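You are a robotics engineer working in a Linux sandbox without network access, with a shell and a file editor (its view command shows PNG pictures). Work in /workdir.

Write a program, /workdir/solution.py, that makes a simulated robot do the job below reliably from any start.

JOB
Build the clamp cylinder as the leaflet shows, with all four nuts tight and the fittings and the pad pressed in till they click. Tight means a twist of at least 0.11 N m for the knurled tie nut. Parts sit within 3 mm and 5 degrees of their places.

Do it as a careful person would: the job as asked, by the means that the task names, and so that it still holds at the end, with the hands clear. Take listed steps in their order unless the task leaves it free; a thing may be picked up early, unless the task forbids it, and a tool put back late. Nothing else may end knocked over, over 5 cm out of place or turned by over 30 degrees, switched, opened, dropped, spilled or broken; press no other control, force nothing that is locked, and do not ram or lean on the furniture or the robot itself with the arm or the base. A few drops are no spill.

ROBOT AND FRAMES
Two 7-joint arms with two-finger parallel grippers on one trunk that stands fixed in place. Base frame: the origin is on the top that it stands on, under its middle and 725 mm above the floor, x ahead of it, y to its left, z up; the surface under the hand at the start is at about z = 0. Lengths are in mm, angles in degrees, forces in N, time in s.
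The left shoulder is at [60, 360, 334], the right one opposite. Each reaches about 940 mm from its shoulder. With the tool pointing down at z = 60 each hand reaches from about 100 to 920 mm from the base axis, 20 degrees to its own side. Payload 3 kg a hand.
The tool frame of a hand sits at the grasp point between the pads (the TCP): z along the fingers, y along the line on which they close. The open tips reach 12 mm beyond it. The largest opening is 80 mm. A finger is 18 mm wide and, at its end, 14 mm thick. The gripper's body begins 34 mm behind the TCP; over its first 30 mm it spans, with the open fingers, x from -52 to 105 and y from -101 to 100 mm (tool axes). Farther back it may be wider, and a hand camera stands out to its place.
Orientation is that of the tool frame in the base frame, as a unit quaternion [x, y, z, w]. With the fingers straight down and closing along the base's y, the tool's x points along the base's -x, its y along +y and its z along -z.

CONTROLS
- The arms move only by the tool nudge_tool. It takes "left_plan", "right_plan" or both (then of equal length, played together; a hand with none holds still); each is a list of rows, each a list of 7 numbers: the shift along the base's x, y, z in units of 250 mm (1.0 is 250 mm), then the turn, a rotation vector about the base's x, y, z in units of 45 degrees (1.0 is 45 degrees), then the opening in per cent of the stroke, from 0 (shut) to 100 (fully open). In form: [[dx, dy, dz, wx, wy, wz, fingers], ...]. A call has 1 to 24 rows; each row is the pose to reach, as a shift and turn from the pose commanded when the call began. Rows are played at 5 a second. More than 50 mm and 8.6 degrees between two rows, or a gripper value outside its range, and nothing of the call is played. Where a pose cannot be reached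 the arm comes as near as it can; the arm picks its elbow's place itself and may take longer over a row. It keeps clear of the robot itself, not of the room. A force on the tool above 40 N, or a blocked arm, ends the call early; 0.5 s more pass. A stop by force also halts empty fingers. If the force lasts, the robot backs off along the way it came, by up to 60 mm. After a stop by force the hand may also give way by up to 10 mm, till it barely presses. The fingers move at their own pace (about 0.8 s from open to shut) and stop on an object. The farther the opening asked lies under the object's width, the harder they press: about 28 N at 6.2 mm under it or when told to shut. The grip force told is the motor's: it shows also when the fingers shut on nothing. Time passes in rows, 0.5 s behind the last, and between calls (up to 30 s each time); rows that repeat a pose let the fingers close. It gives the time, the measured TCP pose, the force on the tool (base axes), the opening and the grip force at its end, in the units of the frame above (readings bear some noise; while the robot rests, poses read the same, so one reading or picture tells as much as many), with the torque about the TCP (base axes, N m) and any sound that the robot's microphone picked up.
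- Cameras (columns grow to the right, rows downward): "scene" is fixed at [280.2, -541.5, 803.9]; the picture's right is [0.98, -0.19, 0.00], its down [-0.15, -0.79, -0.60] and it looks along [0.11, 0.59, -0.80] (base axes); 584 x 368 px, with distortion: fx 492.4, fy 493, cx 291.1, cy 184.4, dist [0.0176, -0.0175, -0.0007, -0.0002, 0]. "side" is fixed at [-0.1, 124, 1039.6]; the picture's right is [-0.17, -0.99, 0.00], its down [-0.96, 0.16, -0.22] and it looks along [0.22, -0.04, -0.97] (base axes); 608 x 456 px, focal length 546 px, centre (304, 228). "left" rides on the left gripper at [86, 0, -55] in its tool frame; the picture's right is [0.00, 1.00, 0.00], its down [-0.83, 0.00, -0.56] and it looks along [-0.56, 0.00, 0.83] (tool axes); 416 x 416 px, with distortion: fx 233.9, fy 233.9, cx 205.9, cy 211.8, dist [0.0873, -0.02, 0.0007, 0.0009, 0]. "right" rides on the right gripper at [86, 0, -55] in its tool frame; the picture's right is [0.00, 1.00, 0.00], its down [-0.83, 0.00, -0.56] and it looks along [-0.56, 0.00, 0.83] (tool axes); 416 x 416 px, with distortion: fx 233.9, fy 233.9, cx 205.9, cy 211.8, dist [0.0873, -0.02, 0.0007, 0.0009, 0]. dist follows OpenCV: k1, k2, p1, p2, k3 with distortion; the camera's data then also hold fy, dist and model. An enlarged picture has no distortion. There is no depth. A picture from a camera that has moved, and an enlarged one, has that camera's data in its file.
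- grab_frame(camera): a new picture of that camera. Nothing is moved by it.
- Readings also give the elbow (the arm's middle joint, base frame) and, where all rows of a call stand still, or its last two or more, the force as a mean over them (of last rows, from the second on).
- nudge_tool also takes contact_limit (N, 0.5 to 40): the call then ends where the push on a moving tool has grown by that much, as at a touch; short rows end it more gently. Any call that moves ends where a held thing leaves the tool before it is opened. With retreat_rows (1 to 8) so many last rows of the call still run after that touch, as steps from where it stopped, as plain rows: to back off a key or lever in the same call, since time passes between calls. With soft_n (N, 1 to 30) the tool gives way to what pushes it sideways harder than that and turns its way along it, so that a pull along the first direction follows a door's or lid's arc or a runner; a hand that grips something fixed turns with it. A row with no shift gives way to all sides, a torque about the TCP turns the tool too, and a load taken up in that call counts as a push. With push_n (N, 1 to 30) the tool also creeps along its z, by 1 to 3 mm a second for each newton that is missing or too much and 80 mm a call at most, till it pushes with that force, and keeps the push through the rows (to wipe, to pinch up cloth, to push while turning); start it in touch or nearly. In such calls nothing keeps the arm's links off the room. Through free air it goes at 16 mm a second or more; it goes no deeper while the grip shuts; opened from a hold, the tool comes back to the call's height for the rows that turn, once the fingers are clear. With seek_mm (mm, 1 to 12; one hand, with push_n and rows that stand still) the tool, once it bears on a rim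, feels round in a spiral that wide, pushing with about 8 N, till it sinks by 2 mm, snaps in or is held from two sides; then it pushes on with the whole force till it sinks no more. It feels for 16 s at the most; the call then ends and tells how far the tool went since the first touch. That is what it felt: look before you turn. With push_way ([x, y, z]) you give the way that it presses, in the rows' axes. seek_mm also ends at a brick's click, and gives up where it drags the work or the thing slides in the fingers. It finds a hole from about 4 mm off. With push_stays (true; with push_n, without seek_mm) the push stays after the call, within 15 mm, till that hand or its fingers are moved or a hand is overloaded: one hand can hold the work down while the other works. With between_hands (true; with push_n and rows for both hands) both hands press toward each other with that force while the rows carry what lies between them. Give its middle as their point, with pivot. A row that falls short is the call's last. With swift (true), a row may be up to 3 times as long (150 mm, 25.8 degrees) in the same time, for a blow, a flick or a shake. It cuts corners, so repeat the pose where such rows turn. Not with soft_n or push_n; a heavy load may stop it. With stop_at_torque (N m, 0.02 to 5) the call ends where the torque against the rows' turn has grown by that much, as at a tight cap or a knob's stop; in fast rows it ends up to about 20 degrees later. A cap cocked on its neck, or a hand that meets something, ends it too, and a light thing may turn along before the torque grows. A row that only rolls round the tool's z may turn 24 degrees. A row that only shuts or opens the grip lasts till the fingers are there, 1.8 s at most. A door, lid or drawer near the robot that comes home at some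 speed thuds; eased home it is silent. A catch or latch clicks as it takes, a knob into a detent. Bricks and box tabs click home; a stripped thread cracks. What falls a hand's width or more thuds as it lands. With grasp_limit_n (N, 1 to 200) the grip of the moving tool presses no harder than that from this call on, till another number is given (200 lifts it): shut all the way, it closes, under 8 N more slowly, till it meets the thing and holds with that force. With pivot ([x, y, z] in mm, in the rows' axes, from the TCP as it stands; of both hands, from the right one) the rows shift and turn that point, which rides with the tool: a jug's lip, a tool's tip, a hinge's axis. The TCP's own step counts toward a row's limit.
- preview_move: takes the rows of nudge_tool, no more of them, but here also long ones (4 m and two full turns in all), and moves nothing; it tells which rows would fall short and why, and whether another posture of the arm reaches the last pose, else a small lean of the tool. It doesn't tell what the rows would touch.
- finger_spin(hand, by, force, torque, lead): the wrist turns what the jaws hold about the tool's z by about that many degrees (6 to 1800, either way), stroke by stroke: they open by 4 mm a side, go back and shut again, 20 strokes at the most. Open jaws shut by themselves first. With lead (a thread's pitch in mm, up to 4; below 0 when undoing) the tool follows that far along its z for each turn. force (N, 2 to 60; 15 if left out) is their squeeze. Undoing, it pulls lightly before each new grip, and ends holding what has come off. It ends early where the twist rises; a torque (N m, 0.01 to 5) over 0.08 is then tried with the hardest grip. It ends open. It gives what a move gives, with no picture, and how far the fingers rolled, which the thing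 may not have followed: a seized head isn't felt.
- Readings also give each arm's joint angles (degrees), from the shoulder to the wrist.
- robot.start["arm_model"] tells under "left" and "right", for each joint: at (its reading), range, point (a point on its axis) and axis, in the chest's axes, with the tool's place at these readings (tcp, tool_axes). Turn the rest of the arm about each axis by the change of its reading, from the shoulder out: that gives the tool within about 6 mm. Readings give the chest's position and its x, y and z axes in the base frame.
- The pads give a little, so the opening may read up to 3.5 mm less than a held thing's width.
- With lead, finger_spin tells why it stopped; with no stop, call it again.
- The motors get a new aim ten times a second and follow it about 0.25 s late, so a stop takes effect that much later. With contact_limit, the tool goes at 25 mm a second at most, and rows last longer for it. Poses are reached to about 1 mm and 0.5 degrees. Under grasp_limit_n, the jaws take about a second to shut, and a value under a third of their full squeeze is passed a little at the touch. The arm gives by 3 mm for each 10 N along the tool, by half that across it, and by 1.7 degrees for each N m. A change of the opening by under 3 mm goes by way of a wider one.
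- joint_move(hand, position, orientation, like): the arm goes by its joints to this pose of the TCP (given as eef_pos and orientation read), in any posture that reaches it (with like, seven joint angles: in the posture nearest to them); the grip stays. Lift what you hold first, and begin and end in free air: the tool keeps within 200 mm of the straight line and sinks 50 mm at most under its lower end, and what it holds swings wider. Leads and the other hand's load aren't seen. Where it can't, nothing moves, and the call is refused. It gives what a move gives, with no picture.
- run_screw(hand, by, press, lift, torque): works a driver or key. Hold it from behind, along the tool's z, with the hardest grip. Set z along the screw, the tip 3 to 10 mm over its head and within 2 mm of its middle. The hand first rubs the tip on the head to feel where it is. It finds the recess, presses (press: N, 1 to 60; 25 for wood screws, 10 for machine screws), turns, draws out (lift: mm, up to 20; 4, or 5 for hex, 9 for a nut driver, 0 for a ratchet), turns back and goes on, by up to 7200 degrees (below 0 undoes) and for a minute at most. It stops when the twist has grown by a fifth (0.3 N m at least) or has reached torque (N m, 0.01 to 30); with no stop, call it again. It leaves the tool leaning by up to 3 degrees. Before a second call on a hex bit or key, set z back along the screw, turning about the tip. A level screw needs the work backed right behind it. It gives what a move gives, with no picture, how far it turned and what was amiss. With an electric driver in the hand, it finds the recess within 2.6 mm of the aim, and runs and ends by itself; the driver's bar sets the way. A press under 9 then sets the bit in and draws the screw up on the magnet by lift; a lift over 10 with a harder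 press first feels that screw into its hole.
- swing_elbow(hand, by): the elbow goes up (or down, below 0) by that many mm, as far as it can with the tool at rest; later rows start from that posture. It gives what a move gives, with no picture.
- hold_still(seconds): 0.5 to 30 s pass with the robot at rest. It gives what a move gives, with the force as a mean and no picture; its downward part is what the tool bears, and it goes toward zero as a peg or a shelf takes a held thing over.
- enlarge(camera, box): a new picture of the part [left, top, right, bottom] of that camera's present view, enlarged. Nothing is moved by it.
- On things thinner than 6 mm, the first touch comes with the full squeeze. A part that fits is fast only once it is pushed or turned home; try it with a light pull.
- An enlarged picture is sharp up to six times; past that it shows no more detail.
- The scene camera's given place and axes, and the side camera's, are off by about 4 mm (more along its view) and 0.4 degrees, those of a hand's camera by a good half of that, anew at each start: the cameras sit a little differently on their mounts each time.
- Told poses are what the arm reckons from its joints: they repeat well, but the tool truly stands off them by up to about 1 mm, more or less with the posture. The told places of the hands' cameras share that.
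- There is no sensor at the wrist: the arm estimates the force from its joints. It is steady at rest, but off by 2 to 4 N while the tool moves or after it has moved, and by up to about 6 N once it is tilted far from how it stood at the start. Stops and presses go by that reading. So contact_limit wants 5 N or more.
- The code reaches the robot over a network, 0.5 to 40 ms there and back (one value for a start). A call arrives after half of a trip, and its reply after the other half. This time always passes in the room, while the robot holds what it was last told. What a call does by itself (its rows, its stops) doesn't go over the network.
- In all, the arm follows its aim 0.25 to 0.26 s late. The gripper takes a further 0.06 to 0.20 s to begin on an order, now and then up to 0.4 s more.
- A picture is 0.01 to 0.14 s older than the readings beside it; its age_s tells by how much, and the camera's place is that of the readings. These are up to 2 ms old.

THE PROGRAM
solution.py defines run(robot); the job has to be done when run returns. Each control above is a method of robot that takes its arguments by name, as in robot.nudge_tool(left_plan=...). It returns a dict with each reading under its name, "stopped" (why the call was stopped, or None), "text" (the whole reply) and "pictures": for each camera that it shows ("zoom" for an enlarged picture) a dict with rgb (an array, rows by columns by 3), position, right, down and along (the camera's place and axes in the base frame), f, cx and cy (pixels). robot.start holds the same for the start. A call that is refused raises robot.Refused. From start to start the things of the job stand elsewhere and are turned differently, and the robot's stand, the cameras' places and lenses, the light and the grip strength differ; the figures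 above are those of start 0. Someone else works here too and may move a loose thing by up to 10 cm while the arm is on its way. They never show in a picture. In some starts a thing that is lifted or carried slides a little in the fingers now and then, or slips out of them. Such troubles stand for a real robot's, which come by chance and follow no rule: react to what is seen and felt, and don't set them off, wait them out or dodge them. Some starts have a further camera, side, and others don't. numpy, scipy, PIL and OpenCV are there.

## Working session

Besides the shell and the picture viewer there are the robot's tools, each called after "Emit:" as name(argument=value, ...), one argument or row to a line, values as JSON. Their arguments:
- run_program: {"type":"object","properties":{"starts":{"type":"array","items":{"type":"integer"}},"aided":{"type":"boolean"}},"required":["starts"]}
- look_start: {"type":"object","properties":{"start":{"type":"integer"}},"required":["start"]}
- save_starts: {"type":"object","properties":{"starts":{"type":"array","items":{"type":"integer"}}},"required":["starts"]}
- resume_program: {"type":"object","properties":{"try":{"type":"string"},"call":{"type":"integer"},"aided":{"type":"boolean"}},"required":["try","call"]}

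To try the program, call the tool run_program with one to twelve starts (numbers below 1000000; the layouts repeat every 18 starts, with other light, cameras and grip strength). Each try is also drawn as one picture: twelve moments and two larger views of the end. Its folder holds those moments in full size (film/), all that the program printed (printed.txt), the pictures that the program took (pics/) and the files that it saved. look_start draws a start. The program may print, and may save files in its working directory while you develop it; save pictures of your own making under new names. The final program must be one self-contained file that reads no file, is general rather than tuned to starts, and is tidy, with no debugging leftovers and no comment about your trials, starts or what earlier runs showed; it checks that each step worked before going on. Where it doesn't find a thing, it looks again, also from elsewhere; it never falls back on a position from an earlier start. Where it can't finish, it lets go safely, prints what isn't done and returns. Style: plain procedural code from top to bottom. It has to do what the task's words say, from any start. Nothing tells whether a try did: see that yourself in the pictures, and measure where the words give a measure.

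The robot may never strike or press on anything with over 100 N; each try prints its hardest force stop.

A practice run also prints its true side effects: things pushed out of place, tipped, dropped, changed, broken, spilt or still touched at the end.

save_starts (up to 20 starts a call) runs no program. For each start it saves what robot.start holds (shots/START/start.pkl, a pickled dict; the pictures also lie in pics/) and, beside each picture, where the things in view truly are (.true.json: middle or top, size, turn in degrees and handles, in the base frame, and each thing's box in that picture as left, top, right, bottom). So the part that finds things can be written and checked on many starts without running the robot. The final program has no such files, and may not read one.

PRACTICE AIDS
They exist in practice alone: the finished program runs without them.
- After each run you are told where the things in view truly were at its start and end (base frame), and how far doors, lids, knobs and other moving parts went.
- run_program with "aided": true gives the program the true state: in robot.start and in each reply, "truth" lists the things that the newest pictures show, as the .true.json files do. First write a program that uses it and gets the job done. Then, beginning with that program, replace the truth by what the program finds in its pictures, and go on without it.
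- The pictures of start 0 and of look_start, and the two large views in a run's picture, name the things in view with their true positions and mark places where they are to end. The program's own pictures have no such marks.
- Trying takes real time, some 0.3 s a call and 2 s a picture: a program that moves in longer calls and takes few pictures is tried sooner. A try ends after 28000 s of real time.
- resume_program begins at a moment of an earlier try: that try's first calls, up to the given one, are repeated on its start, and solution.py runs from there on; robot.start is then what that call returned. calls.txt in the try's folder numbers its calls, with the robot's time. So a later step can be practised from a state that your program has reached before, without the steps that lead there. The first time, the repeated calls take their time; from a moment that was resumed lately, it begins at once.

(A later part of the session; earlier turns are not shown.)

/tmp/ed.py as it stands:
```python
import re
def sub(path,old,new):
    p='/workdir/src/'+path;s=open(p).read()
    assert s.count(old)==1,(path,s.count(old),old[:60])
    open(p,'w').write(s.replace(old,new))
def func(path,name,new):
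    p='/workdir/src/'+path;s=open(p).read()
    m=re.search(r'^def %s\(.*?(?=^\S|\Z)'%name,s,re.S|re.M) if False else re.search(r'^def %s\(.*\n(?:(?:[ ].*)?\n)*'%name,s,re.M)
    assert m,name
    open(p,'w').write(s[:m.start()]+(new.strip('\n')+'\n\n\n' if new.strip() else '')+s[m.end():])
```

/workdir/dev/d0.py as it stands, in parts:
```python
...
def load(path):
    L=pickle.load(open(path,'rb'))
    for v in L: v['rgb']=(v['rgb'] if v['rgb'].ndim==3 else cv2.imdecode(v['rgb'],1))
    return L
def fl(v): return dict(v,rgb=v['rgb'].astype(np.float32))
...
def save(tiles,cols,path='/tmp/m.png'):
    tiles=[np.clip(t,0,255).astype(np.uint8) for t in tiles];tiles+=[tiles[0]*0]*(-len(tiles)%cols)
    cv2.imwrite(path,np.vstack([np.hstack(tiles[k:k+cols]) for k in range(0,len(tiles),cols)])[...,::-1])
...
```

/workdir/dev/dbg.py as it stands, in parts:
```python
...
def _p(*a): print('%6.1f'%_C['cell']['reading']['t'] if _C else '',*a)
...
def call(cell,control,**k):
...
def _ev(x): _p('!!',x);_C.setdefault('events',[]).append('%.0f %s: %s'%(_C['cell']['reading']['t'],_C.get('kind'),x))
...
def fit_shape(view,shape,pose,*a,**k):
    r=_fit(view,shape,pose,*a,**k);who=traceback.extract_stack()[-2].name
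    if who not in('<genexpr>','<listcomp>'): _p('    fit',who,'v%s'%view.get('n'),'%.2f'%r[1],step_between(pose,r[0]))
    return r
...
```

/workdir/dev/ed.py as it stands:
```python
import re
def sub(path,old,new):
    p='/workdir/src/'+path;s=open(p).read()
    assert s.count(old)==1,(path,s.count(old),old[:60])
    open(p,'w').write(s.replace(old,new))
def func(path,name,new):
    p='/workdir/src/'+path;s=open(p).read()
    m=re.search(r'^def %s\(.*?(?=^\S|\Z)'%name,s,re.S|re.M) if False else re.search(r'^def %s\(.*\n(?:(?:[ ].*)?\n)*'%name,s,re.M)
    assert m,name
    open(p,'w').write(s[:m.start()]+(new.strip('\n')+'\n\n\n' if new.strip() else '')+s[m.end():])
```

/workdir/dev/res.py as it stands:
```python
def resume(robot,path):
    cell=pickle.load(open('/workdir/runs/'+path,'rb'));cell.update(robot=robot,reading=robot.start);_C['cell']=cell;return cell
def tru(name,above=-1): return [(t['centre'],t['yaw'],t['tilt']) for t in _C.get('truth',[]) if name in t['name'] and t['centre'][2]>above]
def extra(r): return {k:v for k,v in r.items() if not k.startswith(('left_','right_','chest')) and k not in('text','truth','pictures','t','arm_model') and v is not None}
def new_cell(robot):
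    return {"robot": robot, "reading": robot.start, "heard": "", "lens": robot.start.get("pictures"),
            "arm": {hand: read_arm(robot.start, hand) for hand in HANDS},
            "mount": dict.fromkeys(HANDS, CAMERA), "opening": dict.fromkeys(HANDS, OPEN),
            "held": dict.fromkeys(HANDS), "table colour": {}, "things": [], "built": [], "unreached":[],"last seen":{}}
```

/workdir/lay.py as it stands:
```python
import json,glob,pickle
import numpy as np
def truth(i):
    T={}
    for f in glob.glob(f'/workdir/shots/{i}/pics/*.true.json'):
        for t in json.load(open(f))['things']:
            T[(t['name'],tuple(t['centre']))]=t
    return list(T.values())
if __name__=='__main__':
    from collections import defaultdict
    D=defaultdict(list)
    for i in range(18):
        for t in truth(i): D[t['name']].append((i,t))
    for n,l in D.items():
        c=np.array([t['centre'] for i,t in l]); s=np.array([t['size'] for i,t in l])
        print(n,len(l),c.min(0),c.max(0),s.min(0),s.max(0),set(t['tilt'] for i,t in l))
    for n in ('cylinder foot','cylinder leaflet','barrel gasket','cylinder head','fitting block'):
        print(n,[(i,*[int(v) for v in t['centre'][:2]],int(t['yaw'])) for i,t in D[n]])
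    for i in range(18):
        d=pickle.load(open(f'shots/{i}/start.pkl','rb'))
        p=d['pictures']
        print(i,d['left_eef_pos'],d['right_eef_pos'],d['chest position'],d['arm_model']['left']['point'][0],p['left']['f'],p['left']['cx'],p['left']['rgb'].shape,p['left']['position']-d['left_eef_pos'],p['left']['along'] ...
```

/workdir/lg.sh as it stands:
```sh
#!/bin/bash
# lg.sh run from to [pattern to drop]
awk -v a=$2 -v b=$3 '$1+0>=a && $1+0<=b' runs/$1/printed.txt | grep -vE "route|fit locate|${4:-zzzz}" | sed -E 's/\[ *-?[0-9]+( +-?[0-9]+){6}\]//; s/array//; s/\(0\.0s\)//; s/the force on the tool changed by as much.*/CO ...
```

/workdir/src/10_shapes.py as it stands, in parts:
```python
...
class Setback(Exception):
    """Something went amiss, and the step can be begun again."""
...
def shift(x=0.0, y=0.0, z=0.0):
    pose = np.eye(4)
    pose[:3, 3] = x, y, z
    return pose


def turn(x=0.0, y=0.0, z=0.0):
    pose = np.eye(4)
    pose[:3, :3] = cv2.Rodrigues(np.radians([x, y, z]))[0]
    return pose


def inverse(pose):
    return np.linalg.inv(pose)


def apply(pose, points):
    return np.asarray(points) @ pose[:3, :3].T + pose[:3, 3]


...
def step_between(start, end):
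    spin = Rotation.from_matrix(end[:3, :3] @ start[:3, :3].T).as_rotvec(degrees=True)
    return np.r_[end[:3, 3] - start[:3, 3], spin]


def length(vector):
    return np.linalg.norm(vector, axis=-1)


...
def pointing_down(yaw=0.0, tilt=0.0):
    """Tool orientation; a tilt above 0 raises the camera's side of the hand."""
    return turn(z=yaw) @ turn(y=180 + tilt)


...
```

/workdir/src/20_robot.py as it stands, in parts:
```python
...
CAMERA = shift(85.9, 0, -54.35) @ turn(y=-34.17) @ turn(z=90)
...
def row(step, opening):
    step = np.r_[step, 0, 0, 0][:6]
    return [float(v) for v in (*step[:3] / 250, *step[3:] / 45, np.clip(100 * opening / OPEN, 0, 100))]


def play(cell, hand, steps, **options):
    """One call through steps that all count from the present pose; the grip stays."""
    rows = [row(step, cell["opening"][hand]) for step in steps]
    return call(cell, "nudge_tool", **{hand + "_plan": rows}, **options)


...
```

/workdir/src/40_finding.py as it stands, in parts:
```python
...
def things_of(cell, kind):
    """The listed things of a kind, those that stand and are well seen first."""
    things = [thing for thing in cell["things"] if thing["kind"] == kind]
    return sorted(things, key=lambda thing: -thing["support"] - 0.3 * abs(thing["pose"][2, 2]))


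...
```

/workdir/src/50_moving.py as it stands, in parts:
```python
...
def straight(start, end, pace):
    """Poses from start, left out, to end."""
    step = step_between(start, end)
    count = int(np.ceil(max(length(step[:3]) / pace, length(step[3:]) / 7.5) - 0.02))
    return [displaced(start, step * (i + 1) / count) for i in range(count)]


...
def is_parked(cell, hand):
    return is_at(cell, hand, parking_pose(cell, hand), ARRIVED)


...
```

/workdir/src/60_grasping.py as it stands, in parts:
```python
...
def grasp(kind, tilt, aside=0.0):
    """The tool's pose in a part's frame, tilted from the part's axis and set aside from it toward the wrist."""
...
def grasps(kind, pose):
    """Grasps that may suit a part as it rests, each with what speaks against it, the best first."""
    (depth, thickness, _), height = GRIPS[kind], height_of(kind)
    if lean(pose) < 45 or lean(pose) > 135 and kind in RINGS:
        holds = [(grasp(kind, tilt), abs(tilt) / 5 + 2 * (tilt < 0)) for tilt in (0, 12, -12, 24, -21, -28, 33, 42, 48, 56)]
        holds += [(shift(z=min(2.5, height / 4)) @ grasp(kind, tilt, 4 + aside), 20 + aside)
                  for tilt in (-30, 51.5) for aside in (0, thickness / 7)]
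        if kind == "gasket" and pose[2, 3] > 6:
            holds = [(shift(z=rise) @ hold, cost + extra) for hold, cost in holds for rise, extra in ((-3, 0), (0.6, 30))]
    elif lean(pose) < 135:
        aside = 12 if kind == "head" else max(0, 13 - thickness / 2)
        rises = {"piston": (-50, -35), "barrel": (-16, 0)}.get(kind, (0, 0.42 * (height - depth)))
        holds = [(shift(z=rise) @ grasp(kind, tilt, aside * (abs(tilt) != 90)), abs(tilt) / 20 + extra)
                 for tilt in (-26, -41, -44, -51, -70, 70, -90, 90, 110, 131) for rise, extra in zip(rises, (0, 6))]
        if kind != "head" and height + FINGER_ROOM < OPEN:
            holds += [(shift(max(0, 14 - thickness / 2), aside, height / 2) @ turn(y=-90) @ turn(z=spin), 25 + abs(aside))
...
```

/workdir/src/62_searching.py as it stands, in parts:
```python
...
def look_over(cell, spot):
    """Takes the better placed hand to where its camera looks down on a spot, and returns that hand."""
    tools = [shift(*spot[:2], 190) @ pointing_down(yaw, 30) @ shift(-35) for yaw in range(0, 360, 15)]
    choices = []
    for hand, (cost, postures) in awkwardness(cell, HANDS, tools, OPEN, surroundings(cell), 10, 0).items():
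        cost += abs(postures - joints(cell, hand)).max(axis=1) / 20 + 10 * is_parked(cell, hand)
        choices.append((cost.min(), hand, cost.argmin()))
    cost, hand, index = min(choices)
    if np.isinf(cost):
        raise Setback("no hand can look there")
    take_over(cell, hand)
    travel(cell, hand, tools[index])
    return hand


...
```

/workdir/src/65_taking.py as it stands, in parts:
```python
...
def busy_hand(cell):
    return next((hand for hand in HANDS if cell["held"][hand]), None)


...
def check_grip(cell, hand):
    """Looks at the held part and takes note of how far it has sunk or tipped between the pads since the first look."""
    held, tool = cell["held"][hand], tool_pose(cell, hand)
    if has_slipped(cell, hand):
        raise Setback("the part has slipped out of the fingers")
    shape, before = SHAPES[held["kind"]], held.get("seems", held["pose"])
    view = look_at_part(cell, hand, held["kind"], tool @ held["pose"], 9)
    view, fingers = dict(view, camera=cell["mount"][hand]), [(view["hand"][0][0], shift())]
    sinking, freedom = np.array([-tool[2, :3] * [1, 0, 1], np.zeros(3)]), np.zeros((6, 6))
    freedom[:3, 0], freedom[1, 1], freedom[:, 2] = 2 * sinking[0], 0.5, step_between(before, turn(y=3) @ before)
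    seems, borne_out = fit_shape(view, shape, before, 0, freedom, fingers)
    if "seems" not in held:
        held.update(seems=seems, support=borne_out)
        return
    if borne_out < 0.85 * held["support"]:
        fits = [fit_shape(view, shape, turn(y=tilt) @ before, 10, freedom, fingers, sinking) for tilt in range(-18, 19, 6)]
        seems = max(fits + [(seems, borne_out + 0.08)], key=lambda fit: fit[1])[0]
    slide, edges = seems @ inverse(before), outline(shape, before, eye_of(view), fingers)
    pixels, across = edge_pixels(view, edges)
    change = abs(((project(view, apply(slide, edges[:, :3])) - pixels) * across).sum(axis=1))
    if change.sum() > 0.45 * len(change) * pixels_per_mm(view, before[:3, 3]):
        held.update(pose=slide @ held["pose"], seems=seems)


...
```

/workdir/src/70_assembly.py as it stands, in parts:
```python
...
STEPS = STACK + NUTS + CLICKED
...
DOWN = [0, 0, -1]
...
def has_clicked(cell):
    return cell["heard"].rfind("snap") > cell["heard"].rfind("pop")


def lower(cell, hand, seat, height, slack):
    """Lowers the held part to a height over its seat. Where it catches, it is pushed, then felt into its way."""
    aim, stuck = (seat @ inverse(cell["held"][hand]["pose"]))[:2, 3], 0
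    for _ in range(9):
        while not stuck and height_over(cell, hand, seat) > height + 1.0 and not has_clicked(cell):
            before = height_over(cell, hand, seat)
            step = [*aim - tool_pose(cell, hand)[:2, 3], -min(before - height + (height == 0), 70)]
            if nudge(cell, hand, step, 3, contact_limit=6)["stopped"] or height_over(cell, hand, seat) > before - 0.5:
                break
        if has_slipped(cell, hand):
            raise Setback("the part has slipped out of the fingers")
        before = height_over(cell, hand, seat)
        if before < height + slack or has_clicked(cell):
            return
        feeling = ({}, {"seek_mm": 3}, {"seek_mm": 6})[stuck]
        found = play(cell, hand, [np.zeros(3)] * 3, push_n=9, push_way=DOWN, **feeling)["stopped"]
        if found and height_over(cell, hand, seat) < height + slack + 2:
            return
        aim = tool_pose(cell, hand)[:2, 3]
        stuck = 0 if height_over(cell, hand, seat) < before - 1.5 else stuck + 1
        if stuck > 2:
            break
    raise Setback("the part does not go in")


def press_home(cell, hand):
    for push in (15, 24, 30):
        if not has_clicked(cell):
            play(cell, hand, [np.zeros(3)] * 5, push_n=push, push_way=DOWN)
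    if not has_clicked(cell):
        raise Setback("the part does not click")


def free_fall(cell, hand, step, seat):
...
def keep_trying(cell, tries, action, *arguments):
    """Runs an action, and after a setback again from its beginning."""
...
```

```bash
cd /workdir && ./lg.sh 029_start40 160 245 | head -70
```

```text
 160.9 #120 r nudge 3 [319.7, 343.1, 175.5] F [-1.9, -0.4, 0.3] w 23.8 0.0 
 160.9 fit_in_views ('[319.6 341.4 -0.2] h-51 l0', ([ 0.1, 0.1, -0.1, 0. , 0. , 0.1])) 
 160.9 fit is_seated v67 0.52 [ 0.8 0.8 0. 0. 0. -0. ]
 160.9 is_seated True (1.7s)
 160.9 add_part ========== buffer ring call 122 real 260
 160.9 plan_transfer ('left', 70, 'tilt 52', '[100.9 238.5 0. ] h-0 l0') (1.0s)
 167.5 #123 r nudge 24 [428.9, -631.3, 300.6] F [-2.3, 1.2, 1.6] w 23.8 0.0 
 169.1 #124 r joint 0 [429.9, -631.3, 300.3] F [-0.6, -0.8, 0.7] w 23.8 0.1 
 171.9 #125 l joint 0 [429.1, 631.2, 300.2] F [-0.6, -1.0, 0.6] w 80.0 0.0 
 176.7 #126 l nudge 21 [106.4, 227.9, 97.4] F [0.3, 1.0, -0.9] w 40.0 0.0 
 178.9 #127 l joint 0 [106.9, 227.7, 97.6] F [0.0, 0.6, -1.2] w 40.0 0.1 
 178.9 recognise v69 ['nut'] [0] -> None (0.4s)
 178.9 fit close_in v70 0.73 [-2.7 2.1 0. 0. 0. -0. ]
 178.9 fit_in_views ('[ 98.1 240.7 0. ] h-60 l0', ([-0., -0., 0., 0., 0., 0.])) 
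 181.0 #131 l nudge 4 [104.0, 230.9, 30.7] F [-1.3, 1.4, -2.2] w 40.0 0.0 
 181.0 fit close_in v71 0.68 [-0.2 0.1 0. 0. 0. 0. ]
 181.0 fit_in_views ('[ 98. 240.7 0. ] h-60 l0', ([ 0.1, -0.1, 0. , 0. , 0. , -0. ])) (0.1s)
 182.3 #133 l nudge 3 {'cl': 8} [103.9, 230.2, 17.4] F [0.3, 2.8, -1.3] w 40.0 0.0 
 185.0 #134 l nudge 2 [103.8, 230.1, 17.3] F [0.5, 1.8, -1.1] w 0.0 19.5 
 185.0 forget buffer ring 
 186.4 #135 l nudge 1 [103.8, 230.2, 17.3] F [0.2, 1.9, -1.2] w 40.0 0.0 
 186.4 !! Setback in take_hold: the fingers did not close on the part
 188.1 #136 l nudge 6 [103.3, 230.2, 100.4] F [-0.9, 2.4, -1.3] w 40.0 0.1 
 188.1 add_part ========== buffer ring call 136 real 286
 188.1 look_over [ 98. 240.7 0. ]
 193.8 #137 l nudge 21 [430.3, 630.7, 300.1] F [-1.6, 1.7, -0.8] w 40.0 0.1 
 196.8 #138 l joint 0 [429.1, 631.8, 300.5] F [-0.4, 0.8, 0.0] w 40.0 0.0 
 199.6 #139 r joint 0 [429.5, -631.7, 300.1] F [-1.1, 1.9, 3.2] w 23.8 0.0 
 199.6 !! Setback in travel: the hand has no way to its goal
 205.7 #140 l joint 0 [429.5, 631.7, 300.6] F [-0.8, 0.9, -0.4] w 40.0 0.1 
 208.1 #141 l nudge 9 [469.1, 299.9, 389.8] F [-0.5, 2.3, -1.0] w 40.0 0.1 
 208.1 find_leaflet (np.float32(0.41), '[475.8 292.3 0. ] h-2 l56') (0.9s)
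 208.1 forget barrel 
 208.1 recognise v73 ['blue fitting'] [0] -> None (0.8s)
 208.1 recognise v74 ['buffer ring'] [0] -> None (0.7s)
 208.1 recognise v75 ['buffer ring', 'bush'] [0] -> ('buffer ring', 0.84, '[ 94.5 249.5 0. ] h-1 l0') (0.2s)
 208.1 recognise v76 ['nut', 'pad'] [0] -> None (1.1s)
 208.1 recognise v77 ['nut', 'pad'] [0] -> None (1.1s)
 208.1 plan_transfer ('right', 122, 'tilt 52', '[ 94.5 249.5 0. ] h-1 l0') (0.9s)
 217.3 #148 l nudge 9 [430.1, 630.6, 300.5] F [0.0, 0.7, -0.6] w 40.0 0.0 
 220.8 #149 l joint 0 [428.9, 631.5, 300.3] F [0.2, 0.3, 0.1] w 40.0 0.0 
 226.5 #150 r nudge 24 [348.5, 170.7, 143.7] F [-1.5, 0.7, 1.8] w 39.8 0.0 
 228.4 #151 r nudge 7 [99.3, 237.4, 97.1] F [-1.0, 0.5, 0.8] w 39.8 0.1 
 230.2 #152 r joint 0 [98.3, 238.6, 97.2] F [-2.0, 1.7, 1.0] w 39.8 0.0 
 230.2 fit close_in v79 0.79 [-1.6 1.2 0. 0. 0. 0. ]
 230.2 fit_in_views ('[ 92.7 250.6 0. ] h-71 l0', ([-0.2, -0.1, 0. , 0. , 0. , 0. ])) 
 231.8 #155 r nudge 4 [96.8, 239.2, 31.2] F [-3.8, 0.3, 1.8] w 39.8 0.1 
 231.8 fit close_in v80 0.80 [-0.4 -0.2 0. 0. 0. 0. ]
 231.8 fit_in_views ('[ 92.5 250.5 0. ] h-71 l0', ([0.1, 0.1, 0. , 0. , 0. , 0. ])) 
 233.1 #157 r nudge 3 {'cl': 8} [96.5, 238.8, 17.8] F [-2.7, -0.8, 2.5] w 39.8 0.1 
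 235.8 #158 r nudge 2 [96.0, 239.3, 17.5] F [-3.1, -0.2, 2.0] w 0.0 0.1 
 235.8 forget buffer ring 
 237.1 #159 r nudge 1 [96.1, 239.3, 17.5] F [-3.4, 0.1, 1.9] w 40.0 0.0 
 237.1 !! Setback in take_hold: the fingers did not close on the part
 238.8 #160 r nudge 6 [96.1, 239.0, 100.1] F [-3.3, -0.1, -0.1] w 40.0 0.0 
 238.8 add_part ========== buffer ring call 160 real 339
 238.8 look_over [ 92.5 250.5 0. ]
 238.8 !! Setback in look_over: no hand can look there
 244.5 #161 r nudge 24 [567.2, -388.6, 254.6] F [-0.6, 0.7, 0.0] w 40.0 0.1 
```

```bash
cd /workdir && ./lg.sh 029_start41 722 790 "fit_in|hides" | head -60; ./lg.sh 029_start30 20 60 "fit_in|hides|recog" | head -30
```

```text
 722.2 #460 l nudge 11 [368.3, -175.9, 107.1] F [-1.1, 0.4, 1.6] w 27.0 0.0 
 722.2 recognise v193 ['pad'] [0] -> None (0.5s)
 722.2 fit close_in v194 0.58 [-1.3 -2.4 0. 0. 0. 0. ]
 724.2 #464 l nudge 3 [367.6, -176.9, 52.5] F [1.2, 0.8, 0.4] w 27.0 0.1 
 724.2 fit close_in v195 0.75 [0.9 0.5 0. 0. 0. 0.3]
 726.0 #466 l nudge 6 {'cl': 8} [367.7, -177.3, 27.8] F [0.6, 0.4, 1.7] w 27.0 0.1 
 727.1 #467 l nudge 2 [367.7, -177.3, 27.8] F [1.1, 0.2, 1.7] w 14.1 40.4 
 727.1 forget red fitting 
 727.1 fit check_grip v196 0.37 [ 1.3 -0. -1.4 -0. -0. 0. ]
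 728.2 #469 l nudge 3 [367.3, -177.2, 57.1] F [1.5, 1.6, 0.3] w 14.1 41.2 
 734.2 #470 l nudge 24 [345.3, -26.8, 200.7] F [-0.2, 1.1, 1.5] w 14.1 41.2 
 736.1 #471 l nudge 7 [340.3, -0.1, 106.6] F [-0.1, 1.8, 1.9] w 14.1 40.6 
 736.1 fit check_grip v198 0.64 [-4.5 0. 3.2 -0. -2.6 0. ]
 736.1 !! SLIDE [-4.5 0. 3.1 -0. -2.6 0. ]
 737.5 #474 l nudge 3 [341.8, -2.1, 70.8] F [-0.3, -0.2, 0.5] w 14.1 41.4 
 738.7 #476 l nudge 1 [340.8, -2.0, 67.6] F [-0.5, 1.2, 2.0] w 14.1 41.1 
 738.7 line_up [337.5 -3. 19.3] h21 l0 (17.9s)
 740.4 #477 l nudge 6 {'cl': 6} [340.9, -1.8, 57.6] F [0.3, -0.5, 3.6] w 14.1 41.2 row 6: CONTACT
 740.4 lower want 0.0 got 5.3 off [-0.1 -0.2] (3.1s)
 741.9 #478 l nudge 5 {'push_n': 15} [341.7, -1.9, 57.4] F [-1.8, 1.4, 13.0] w 14.1 41.0 
 743.4 #479 l nudge 5 {'push_n': 24} [342.4, -2.0, 57.0] F [-2.1, 2.2, 23.4] w 14.1 41.2 
 744.9 #480 l nudge 5 {'push_n': 30} [342.9, -2.3, 57.0] F [-2.5, 4.4, 29.8] w 14.1 40.5 
 746.0 #481 l nudge 3 [340.3, -1.3, 62.7] F [0.5, -0.1, 2.5] w 14.1 41.0 
 746.0 !! Setback in set_in: the part does not click
 747.1 #482 l nudge 3 [341.3, -1.7, 108.1] F [0.9, 1.0, 2.7] w 13.9 40.8 
 747.1 add_part ========== red fitting call 482 real 1393
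 748.2 #483 l nudge 2 [340.5, -0.3, 111.9] F [-1.0, 2.3, 2.6] w 14.1 41.1 
 748.2 fit check_grip v201 0.63 [ 0. 0. 0.1 0. 0.1 -0. ]
 749.7 #486 l nudge 3 [340.6, -1.8, 70.7] F [0.2, 1.5, 1.4] w 14.1 41.3 
 750.8 #488 l nudge 1 [340.9, -0.9, 66.9] F [-0.3, 2.0, 3.2] w 14.1 40.9 
 750.8 line_up [337.6 -2.9 19.2] h31 l0 (9.4s)
 752.5 #489 l nudge 6 {'cl': 6} [341.3, -0.9, 57.7] F [-0.9, 1.3, 2.5] w 14.1 41.1 row 6: CONTACT
 752.5 lower want 0.0 got 5.4 off [0.3 0.2] (2.9s)
 754.0 #490 l nudge 5 {'push_n': 15} [342.1, -1.3, 57.2] F [-2.3, 1.8, 13.6] w 14.1 40.7 
 755.5 #491 l nudge 5 {'push_n': 24} [342.7, -1.7, 57.2] F [-3.6, 5.0, 24.2] w 14.1 41.6 
 757.0 #492 l nudge 5 {'push_n': 30} [343.2, -1.6, 57.1] F [-4.1, 4.8, 30.1] w 13.9 41.0 
 758.1 #493 l nudge 3 [341.0, -0.8, 63.6] F [-0.2, 0.3, 1.2] w 14.1 40.8 
 758.1 !! Setback in set_in: the part does not click
 759.2 #494 l nudge 3 [341.3, -1.0, 108.6] F [-0.4, 0.5, 2.0] w 13.9 41.0 
 759.2 add_part ========== red fitting call 494 real 1420
 759.2 put_down [430. 60. 4.] h40 l0
 760.7 #495 l nudge 4 [432.8, 62.9, 61.8] F [0.3, 0.9, 2.5] w 14.1 40.9 
 760.7 fit check_grip v203 0.61 [-0. -0. -0. -0. -0.1 0. ]
 762.0 #497 l nudge 4 [433.4, 62.1, 41.2] F [0.3, 1.7, 4.7] w 14.1 41.3 
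 763.5 #498 l nudge 5 {'cl': 6} [432.8, 62.1, 33.4] F [-0.9, 0.3, 0.9] w 14.1 41.3 
 764.9 #499 l nudge 1 [432.7, 62.1, 33.2] F [-0.2, 0.2, 1.5] w 26.1 0.0 
 766.6 #500 l nudge 6 [432.2, 62.3, 102.6] F [-0.7, 1.5, 0.4] w 26.1 0.0 
 766.6 recognise v205 ['red fitting'] [0] -> ('red fitting', 0.78, '[427.8 57.1 0. ] h-4 l0') (0.1s)
 766.6 recognise v206 ['pad'] [0] -> None (0.6s)
 766.6 plan_transfer ('left', 25, 'tilt 42', '[427.8 57.1 0. ] h-4 l0') (1.8s)
 770.2 #504 l nudge 2 [431.4, 58.0, 107.7] F [-0.9, 0.7, 1.1] w 26.1 0.0 
 770.2 fit close_in v208 0.78 [-0.4 0.4 0. 0. 0. -0.3]
 771.5 #507 l nudge 3 [430.6, 59.5, 53.0] F [-0.3, 0.0, 1.5] w 26.1 0.1 
 771.5 fit close_in v209 0.77 [ 0.1 0.1 0. 0. 0. -0.1]
 773.3 #509 l nudge 6 {'cl': 8} [430.0, 58.8, 26.4] F [0.5, 1.9, 1.6] w 26.1 0.1 
 774.6 #510 l nudge 2 [430.0, 58.9, 26.4] F [-0.2, 2.1, 1.1] w 13.8 41.0 
 774.6 forget red fitting 
 774.6 fit check_grip v210 0.69 [ 1.1 0.1 -1.8 -0. -0.7 0. ]
 775.8 #512 l nudge 3 [430.1, 58.9, 57.0] F [0.2, 0.0, 1.8] w 13.8 40.8 
 777.3 #513 l nudge 4 [339.8, -1.6, 105.1] F [0.4, 0.3, 0.2] w 13.8 41.5 
 34.0 #37 l nudge 9 [428.7, 631.2, 301.2] F [-0.1, -0.8, 1.3] w 80.0 0.1 
 35.8 #38 l joint 0 [429.6, 630.9, 300.3] F [0.7, -0.3, 1.9] w 80.0 0.1 
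 37.4 #39 r nudge 5 [559.9, -19.5, 379.6] F [-0.6, -0.6, 0.4] w 80.0 0.0 
 37.4 find_leaflet (0.0, False) 
 37.4 place_foot ========== foot call 42 real 89
 37.4 is_workable (False, '[149.7 -85.1 0. ] h10 l0') (0.4s)
 37.4 is_workable (True, '[200. -80. 0.] h85 l0') (4.7s)
 37.4 plan_transfer ('right', 25, 'tilt 24', '[149.7 -85.1 0. ] h10 l0') (2.9s)
 54.0 #43 r nudge 11 [150.2, -84.5, 193.7] F [-0.8, -1.0, 1.8] w 77.0 0.0 
 55.5 #44 r joint 0 [151.1, -83.3, 194.6] F [-2.4, -1.2, 2.5] w 77.0 0.0 
 55.5 fit close_in v36 0.75 [0.6 1.3 0. 0. 0. 0. ]
 57.0 #48 r nudge 3 [151.1, -83.1, 139.4] F [-1.4, -1.3, 0.5] w 77.0 0.0 
 57.0 fit close_in v38 0.68 [ 0.4 -1. 0. 0. 0. 0.2]
 58.9 #50 r nudge 6 {'cl': 8} [151.7, -82.4, 115.2] F [-1.1, -0.5, 0.7] w 77.0 0.0 
```

```bash
cd /workdir && ./lg.sh 029_start41 777 792 "fit_in|hides" | head -20; grep -h -A3 "lower want" runs/029_start{27,30,41}/printed.txt | grep -B2 snap | grep -v "^--" | sed -E 's/\[ *-?[0-9]+( +-?[0-9]+){6}\]//' | cut -c1-140 | head -30; cat > /tmp/a.py <<'E'
exec(open('/workdir/dev/d0.py').read())
L=load('runs/029_start41/log.pkl');T=[]
for n in (196,198,201,210):
    v=L[n];im=v['rgb'].copy();print(n,v['t'],im.shape)
    im=cv2.resize(im,(420,420));T.append(im)
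save(T,4)
E
python3 /tmp/a.py
```

```text
 777.3 #513 l nudge 4 [339.8, -1.6, 105.1] F [0.4, 0.3, 0.2] w 13.8 41.5 
 777.3 fit check_grip v212 0.66 [-0.1 -0. 0.2 -0. 0.2 -0. ]
 778.8 #516 l nudge 3 [340.5, -1.8, 64.5] F [0.1, 0.9, 1.7] w 13.8 40.7 
 779.9 #518 l nudge 1 [340.2, -0.7, 60.3] F [-0.2, 0.6, 1.8] w 13.7 41.5 
 779.9 line_up [337.9 -2.9 19.3] h31 l0 (8.8s)
 781.1 #519 l nudge 6 {'cl': 6} [340.9, -1.4, 55.8] F [-0.4, 1.8, 2.9] w 13.7 40.9 row 4: CONTACT
 782.2 #520 l nudge 3 {'push_n': 9} [340.2, -1.6, 53.1] F [-0.5, 2.4, 2.2] w 13.7 40.3 
 783.5 #521 l nudge 3 {'cl': 6} [339.6, -1.4, 46.3] F [0.0, 0.4, -1.3] w 13.7 41.2 snap row 3: CONTACT
 783.5 lower want 0.0 got 0.6 off [-0.8 -0.1] (8.2s)
 784.4 #522 l nudge 1 [340.8, -1.1, 47.5] F [0.5, 1.3, 0.8] w 26.7 0.0 
 786.7 #523 l nudge 9 [340.5, -0.6, 169.4] F [0.0, 1.6, 1.6] w 26.7 0.0 
 786.7 fit is_seated v215 0.78 [-0.1 0.2 0.1 0. 0. -0. ]
 786.7 is_seated True (2.1s)
 786.7 add_part ========== blue fitting call 525 real 1467
 786.7 plan_transfer ('left', 15, 'tilt 0', '[ 242.1 -151.4 0. ] h-0 l0') (1.2s)
196 727.1 (416, 416, 3)
198 736.1 (416, 416, 3)
201 748.2 (416, 416, 3)
210 774.6 (416, 416, 3)
```

View /tmp/m.png

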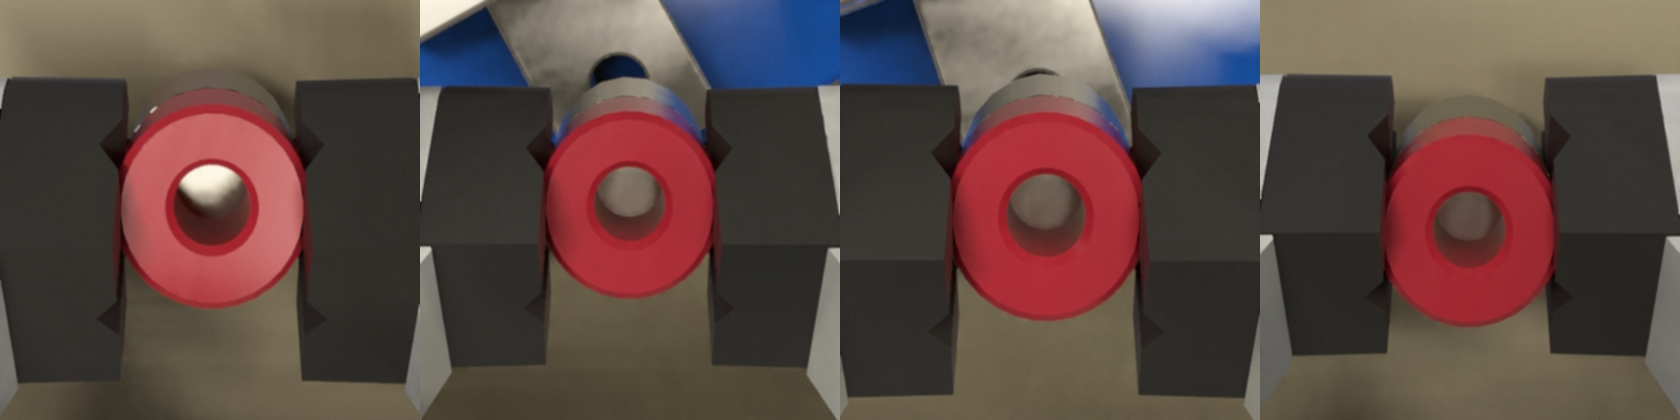

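```bash
cd /workdir && grep -A9 "= buffer ring" runs/028_start32/printed.txt | grep plan_tr; cat > /tmp/e.py <<'E'
exec(open('/workdir/dev/ed.py').read())
sub('60_grasping.py','''        holds += [(shift(z=min(2.5, height / 4)) @ grasp(kind, tilt, 4 + aside), 20 + aside)
                  for tilt in (-30, 51.5) for aside in (0, thickness / 7)]
''','''        holds += [(shift(z=rise) @ grasp(kind, tilt, aside), 16 + 2 * aside)
                  for tilt, rise in ((-30.5, 0), (51.5, 2.5)) for aside in (1.5, 4, 8)
                  if depth + rise + aside * np.tan(np.radians(abs(tilt))) < height - 5]
''')
sub('62_searching.py','''    tools = [shift(*spot[:2], 190) @ pointing_down(yaw, 30) @ shift(-35) for yaw in range(0, 360, 15)]
    choices = []
''','''    angles = np.array(list(itertools.product(range(0, 360, 15), (30, 0, -20))))
    tools = [shift(*spot[:2]) @ pointing_down(*pair) @ shift(*-apply(CAMERA, [0, 0, 280])) for pair in angles]
    choices = []
''')
sub('62_searching.py','''/ 20 + 10 * is_parked(cell, hand)
''','''/ 20 + 10 * is_parked(cell, hand) - angles[:, 1]
''')
sub('65_taking.py','''    sinking, freedom = np.array([-tool[2, :3] * [1, 0, 1], np.zeros(3)]), np.zeros((6, 6))
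    freedom[:3, 0], freedom[1, 1], freedom[:, 2] = 2 * sinking[0], 0.5, step_between(before, turn(y=3) @ before)
    seems, borne_out = fit_shape(view, shape, before, 0, freedom, fingers)
    if "seems" not in held:
        held.update(seems=seems, support=borne_out)
        return
''','''    sinking, level = np.array([-tool[2, :3] * [1, 0, 1], np.zeros(3)]), tool[:2, :3]
    freedom = np.zeros((6, 6))
    freedom[:3, 0], freedom[:3, 1:3] = 2 * sinking[0], 0.6 * level.T
    freedom[:, 3] = step_between(before, turn(y=3) @ before)
    if "seems" not in held:
        held["seems"], held["support"] = fit_shape(view, shape, before, 2.5, freedom, fingers, level)
        return
    seems, borne_out = fit_shape(view, shape, before, 0, freedom, fingers)
''')
func('70_assembly.py','press_home','''
def press_home(cell, hand):
    for push, feeling in ((14, {}), (22, {"seek_mm": 3}), (30, {"seek_mm": 5})):
        if not has_clicked(cell):
            play(cell, hand, [np.zeros(3)] * 5, push_n=push, push_way=DOWN, **feeling)
    if not has_clicked(cell):
        raise Setback("the part does not click")
''')
E
python3 /tmp/e.py
cat > dev/t8.py <<'E'
# replays check_grip on logged pictures
exec(open('/workdir/dev/d0.py').read())
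cur={}
def look_at_part(*a): return fl(cur['v'])
def tool_pose(*a): return cur['v']['tool']
def has_slipped(*a): return False
for r in sorted(sum((glob.glob('runs/%s*/log.pkl'%p) for p in sys.argv[1:]),[])):
    out=[]
    for v in load(r):
        if 'check_grip' in v['by'] and v['held']:
            cur['v']=v
            if 'seems' not in v['held']: held=dict(v['held']);first=True
            else: first=False
            cell={'held':{'x':held},'mount':{'x':inverse(v['tool'])@v['camera']}};b=held['pose']
            check_grip(cell,'x')
            R=v['tool'][:3,:3]
            if first: d=step_between(b,held['seems']);out.append('%s %.2f/%.1f'%(held['kind'][:4],held['support'],length(d[:3])))
            elif held['pose'] is not b: d=step_between(b,held['pose']);out.append('SLIDE t%.0f %s %.1f'%(v['t'],(R@d[:3]).round(1),d[4]))
    print(r[5:16],', '.join(out))
E
python3 dev/t8.py 028 029
```

```text
 177.9   plan_transfer ('right', 61, 'tilt 30', '[169.  312.8   0. ] h-0 l0') (0.9s)
028_start22 foot 0.52/0.7, gask 0.50/0.2, gask 0.35/2.2, barr 0.66/0.8, pist 0.62/1.1, SLIDE t262 [ 0.1  0.2 -1.8] 0.3, buff 0.74/0.6, buff 0.77/2.7, head 0.67/0.8, bush 0.59/0.6, bush 0.49/1.1, bush 0.70/1.2, bush 0.68/1.3, bush 0.68/1.1, bush 0.69/1.3, bush 0.70/0.9
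028_start23 gask 0.45/1.5, barr 0.42/0.5, pist 0.55/1.1, buff 0.71/1.3
028_start27 foot 0.66/0.4, foot 0.60/0.9, foot 0.60/0.8, foot 0.61/0.9, foot 0.61/0.9
028_start32 foot 0.57/0.3, gask 0.50/0.4, barr 0.65/0.6, pist 0.65/0.7, buff 0.68/1.1, head 0.88/0.3, head 0.88/1.4, bush 0.61/0.9, nut 0.73/0.3, nut 0.70/1.3, nut 0.73/0.3, nut 0.69/2.6, red  0.79/4.1, blue 0.65/2.0, pad 0.61/2.0
029_start27 gask 0.48/0.2, barr 0.59/1.3, pist 0.54/0.1, buff 0.64/0.8, head 0.67/0.6, bush 0.75/1.9, nut 0.67/0.9, nut 0.60/0.5, nut 0.67/0.2, nut 0.70/0.2, red  0.37/1.3, red  0.57/1.1, red  0.67/3.4, blue 0.49/0.6, pad 0.52/1.4
029_start30 gask 0.54/1.0, barr 0.62/0.3, pist 0.49/1.0, buff 0.80/1.4, head 0.79/0.5, bush 0.70/0.7, nut 0.73/1.6, nut 0.69/1.8, nut 0.71/0.6, nut 0.71/1.1, red  0.70/3.8, blue 0.65/1.4, pad 0.60/0.6
029_start40 gask 0.45/0.6, barr 0.64/0.6, pist 0.56/1.1
029_start41 gask 0.49/0.7, barr 0.58/0.3, SLIDE t82 [ 0.1  0.2 -2.6] -0.2, pist 0.53/1.3, buff 0.66/0.4, head 0.47/2.5, bush 0.65/1.9, nut 0.70/0.4, nut 0.64/0.5, nut 0.66/1.0, nut 0.73/0.7, red  0.65/2.1, red  0.69/3.0, blue 0.52/0.5, pad 0.65/1.1
```

```bash
cd /workdir && cat > /tmp/e.py <<'E'
exec(open('/workdir/dev/ed.py').read())
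sub('70_assembly.py','''has_slipped(cell, hand):
            cell["held"][hand] = None
''','''has_slipped(cell, hand):
            cell["last seen"][cell["held"][hand]["kind"]] = tool_pose(cell, hand)[:3, 3]
            cell["held"][hand] = None
''')
E
python3 /tmp/e.py
cat > dev/drop.py <<'E'

# ---- development only: lets parts fall on purpose to practise finding them again
_D={'left':0,'rng':None}
_follow=follow
def follow(cell,hand,poses):
    held=cell['held'][hand]
    if held and _D['left'] and 'line_up' in [f.name for f in traceback.extract_stack()]:
        _D['left']-=1;k=min(int(_D['rng'].integers(4,12)),max(3,len(poses)-8));start=tool_pose(cell,hand)
        poses=straight(start,poses[0],44)[:-1]+poses
        o=min(80,held['width']+30)
        call(cell,'nudge_tool',**{hand+'_plan':[row(step_between(start,p),0 if i<k-3 else o) for i,p in enumerate(poses[:k])]})
        cell['opening'][hand]=o;cell['held'][hand]=None;cell['last seen'][held['kind']]=tool_pose(cell,hand)[:3,3]
        raise Setback('DROP from %.0f'%poses[k-1][2,3])
    return _follow(cell,hand,poses)
_N={'gasket':'barrel gasket','barrel':'cylinder barrel','head':'cylinder head','bush':'rod bush','red fitting':'red air','blue fitting':'blue air'}
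_scan=scan
def scan(cell,hand,near=None,wanted=None):
    _scan(cell,hand,near,wanted)
    if wanted:
        r=cell['robot'].grab_frame(camera=hand);_C['calls']+=1
        _p('TRUTH',wanted,[(t['centre'],t['yaw'],t['tilt']) for t in r.get('truth',[]) if _N.get(wanted,wanted) in t['name']])
def _run(robot):
    cell=new_cell(robot);_C['cell']=cell;_D['rng']=np.random.default_rng(int(abs(robot.start['right_eef_pos'][0])*10))
    keep_trying(cell,3,get_ready);keep_trying(cell,4,place_foot)
    for n,step in enumerate(STEPS):
        if n in (8,9): continue
        _D['left']=int(not(step['kind']=='buffer ring' and things_of(cell,'buffer ring')[0]['pose'][0,3]<130))
        try: keep_trying(cell,8,add_part,step)
        except NotDone as e:
            _ev('LOST');_D['left']=0
            if step['kind'] in('barrel','piston','head') or busy_hand(cell): break
            cell['built'].append(dict(step))
    _C['events']=[e for e in _C.get('events',[]) if 'DROP' not in e]
E
./mk.sh dev/dbg.py dev/res.py dev/drop.py
```

```text
1999 solution.py
```

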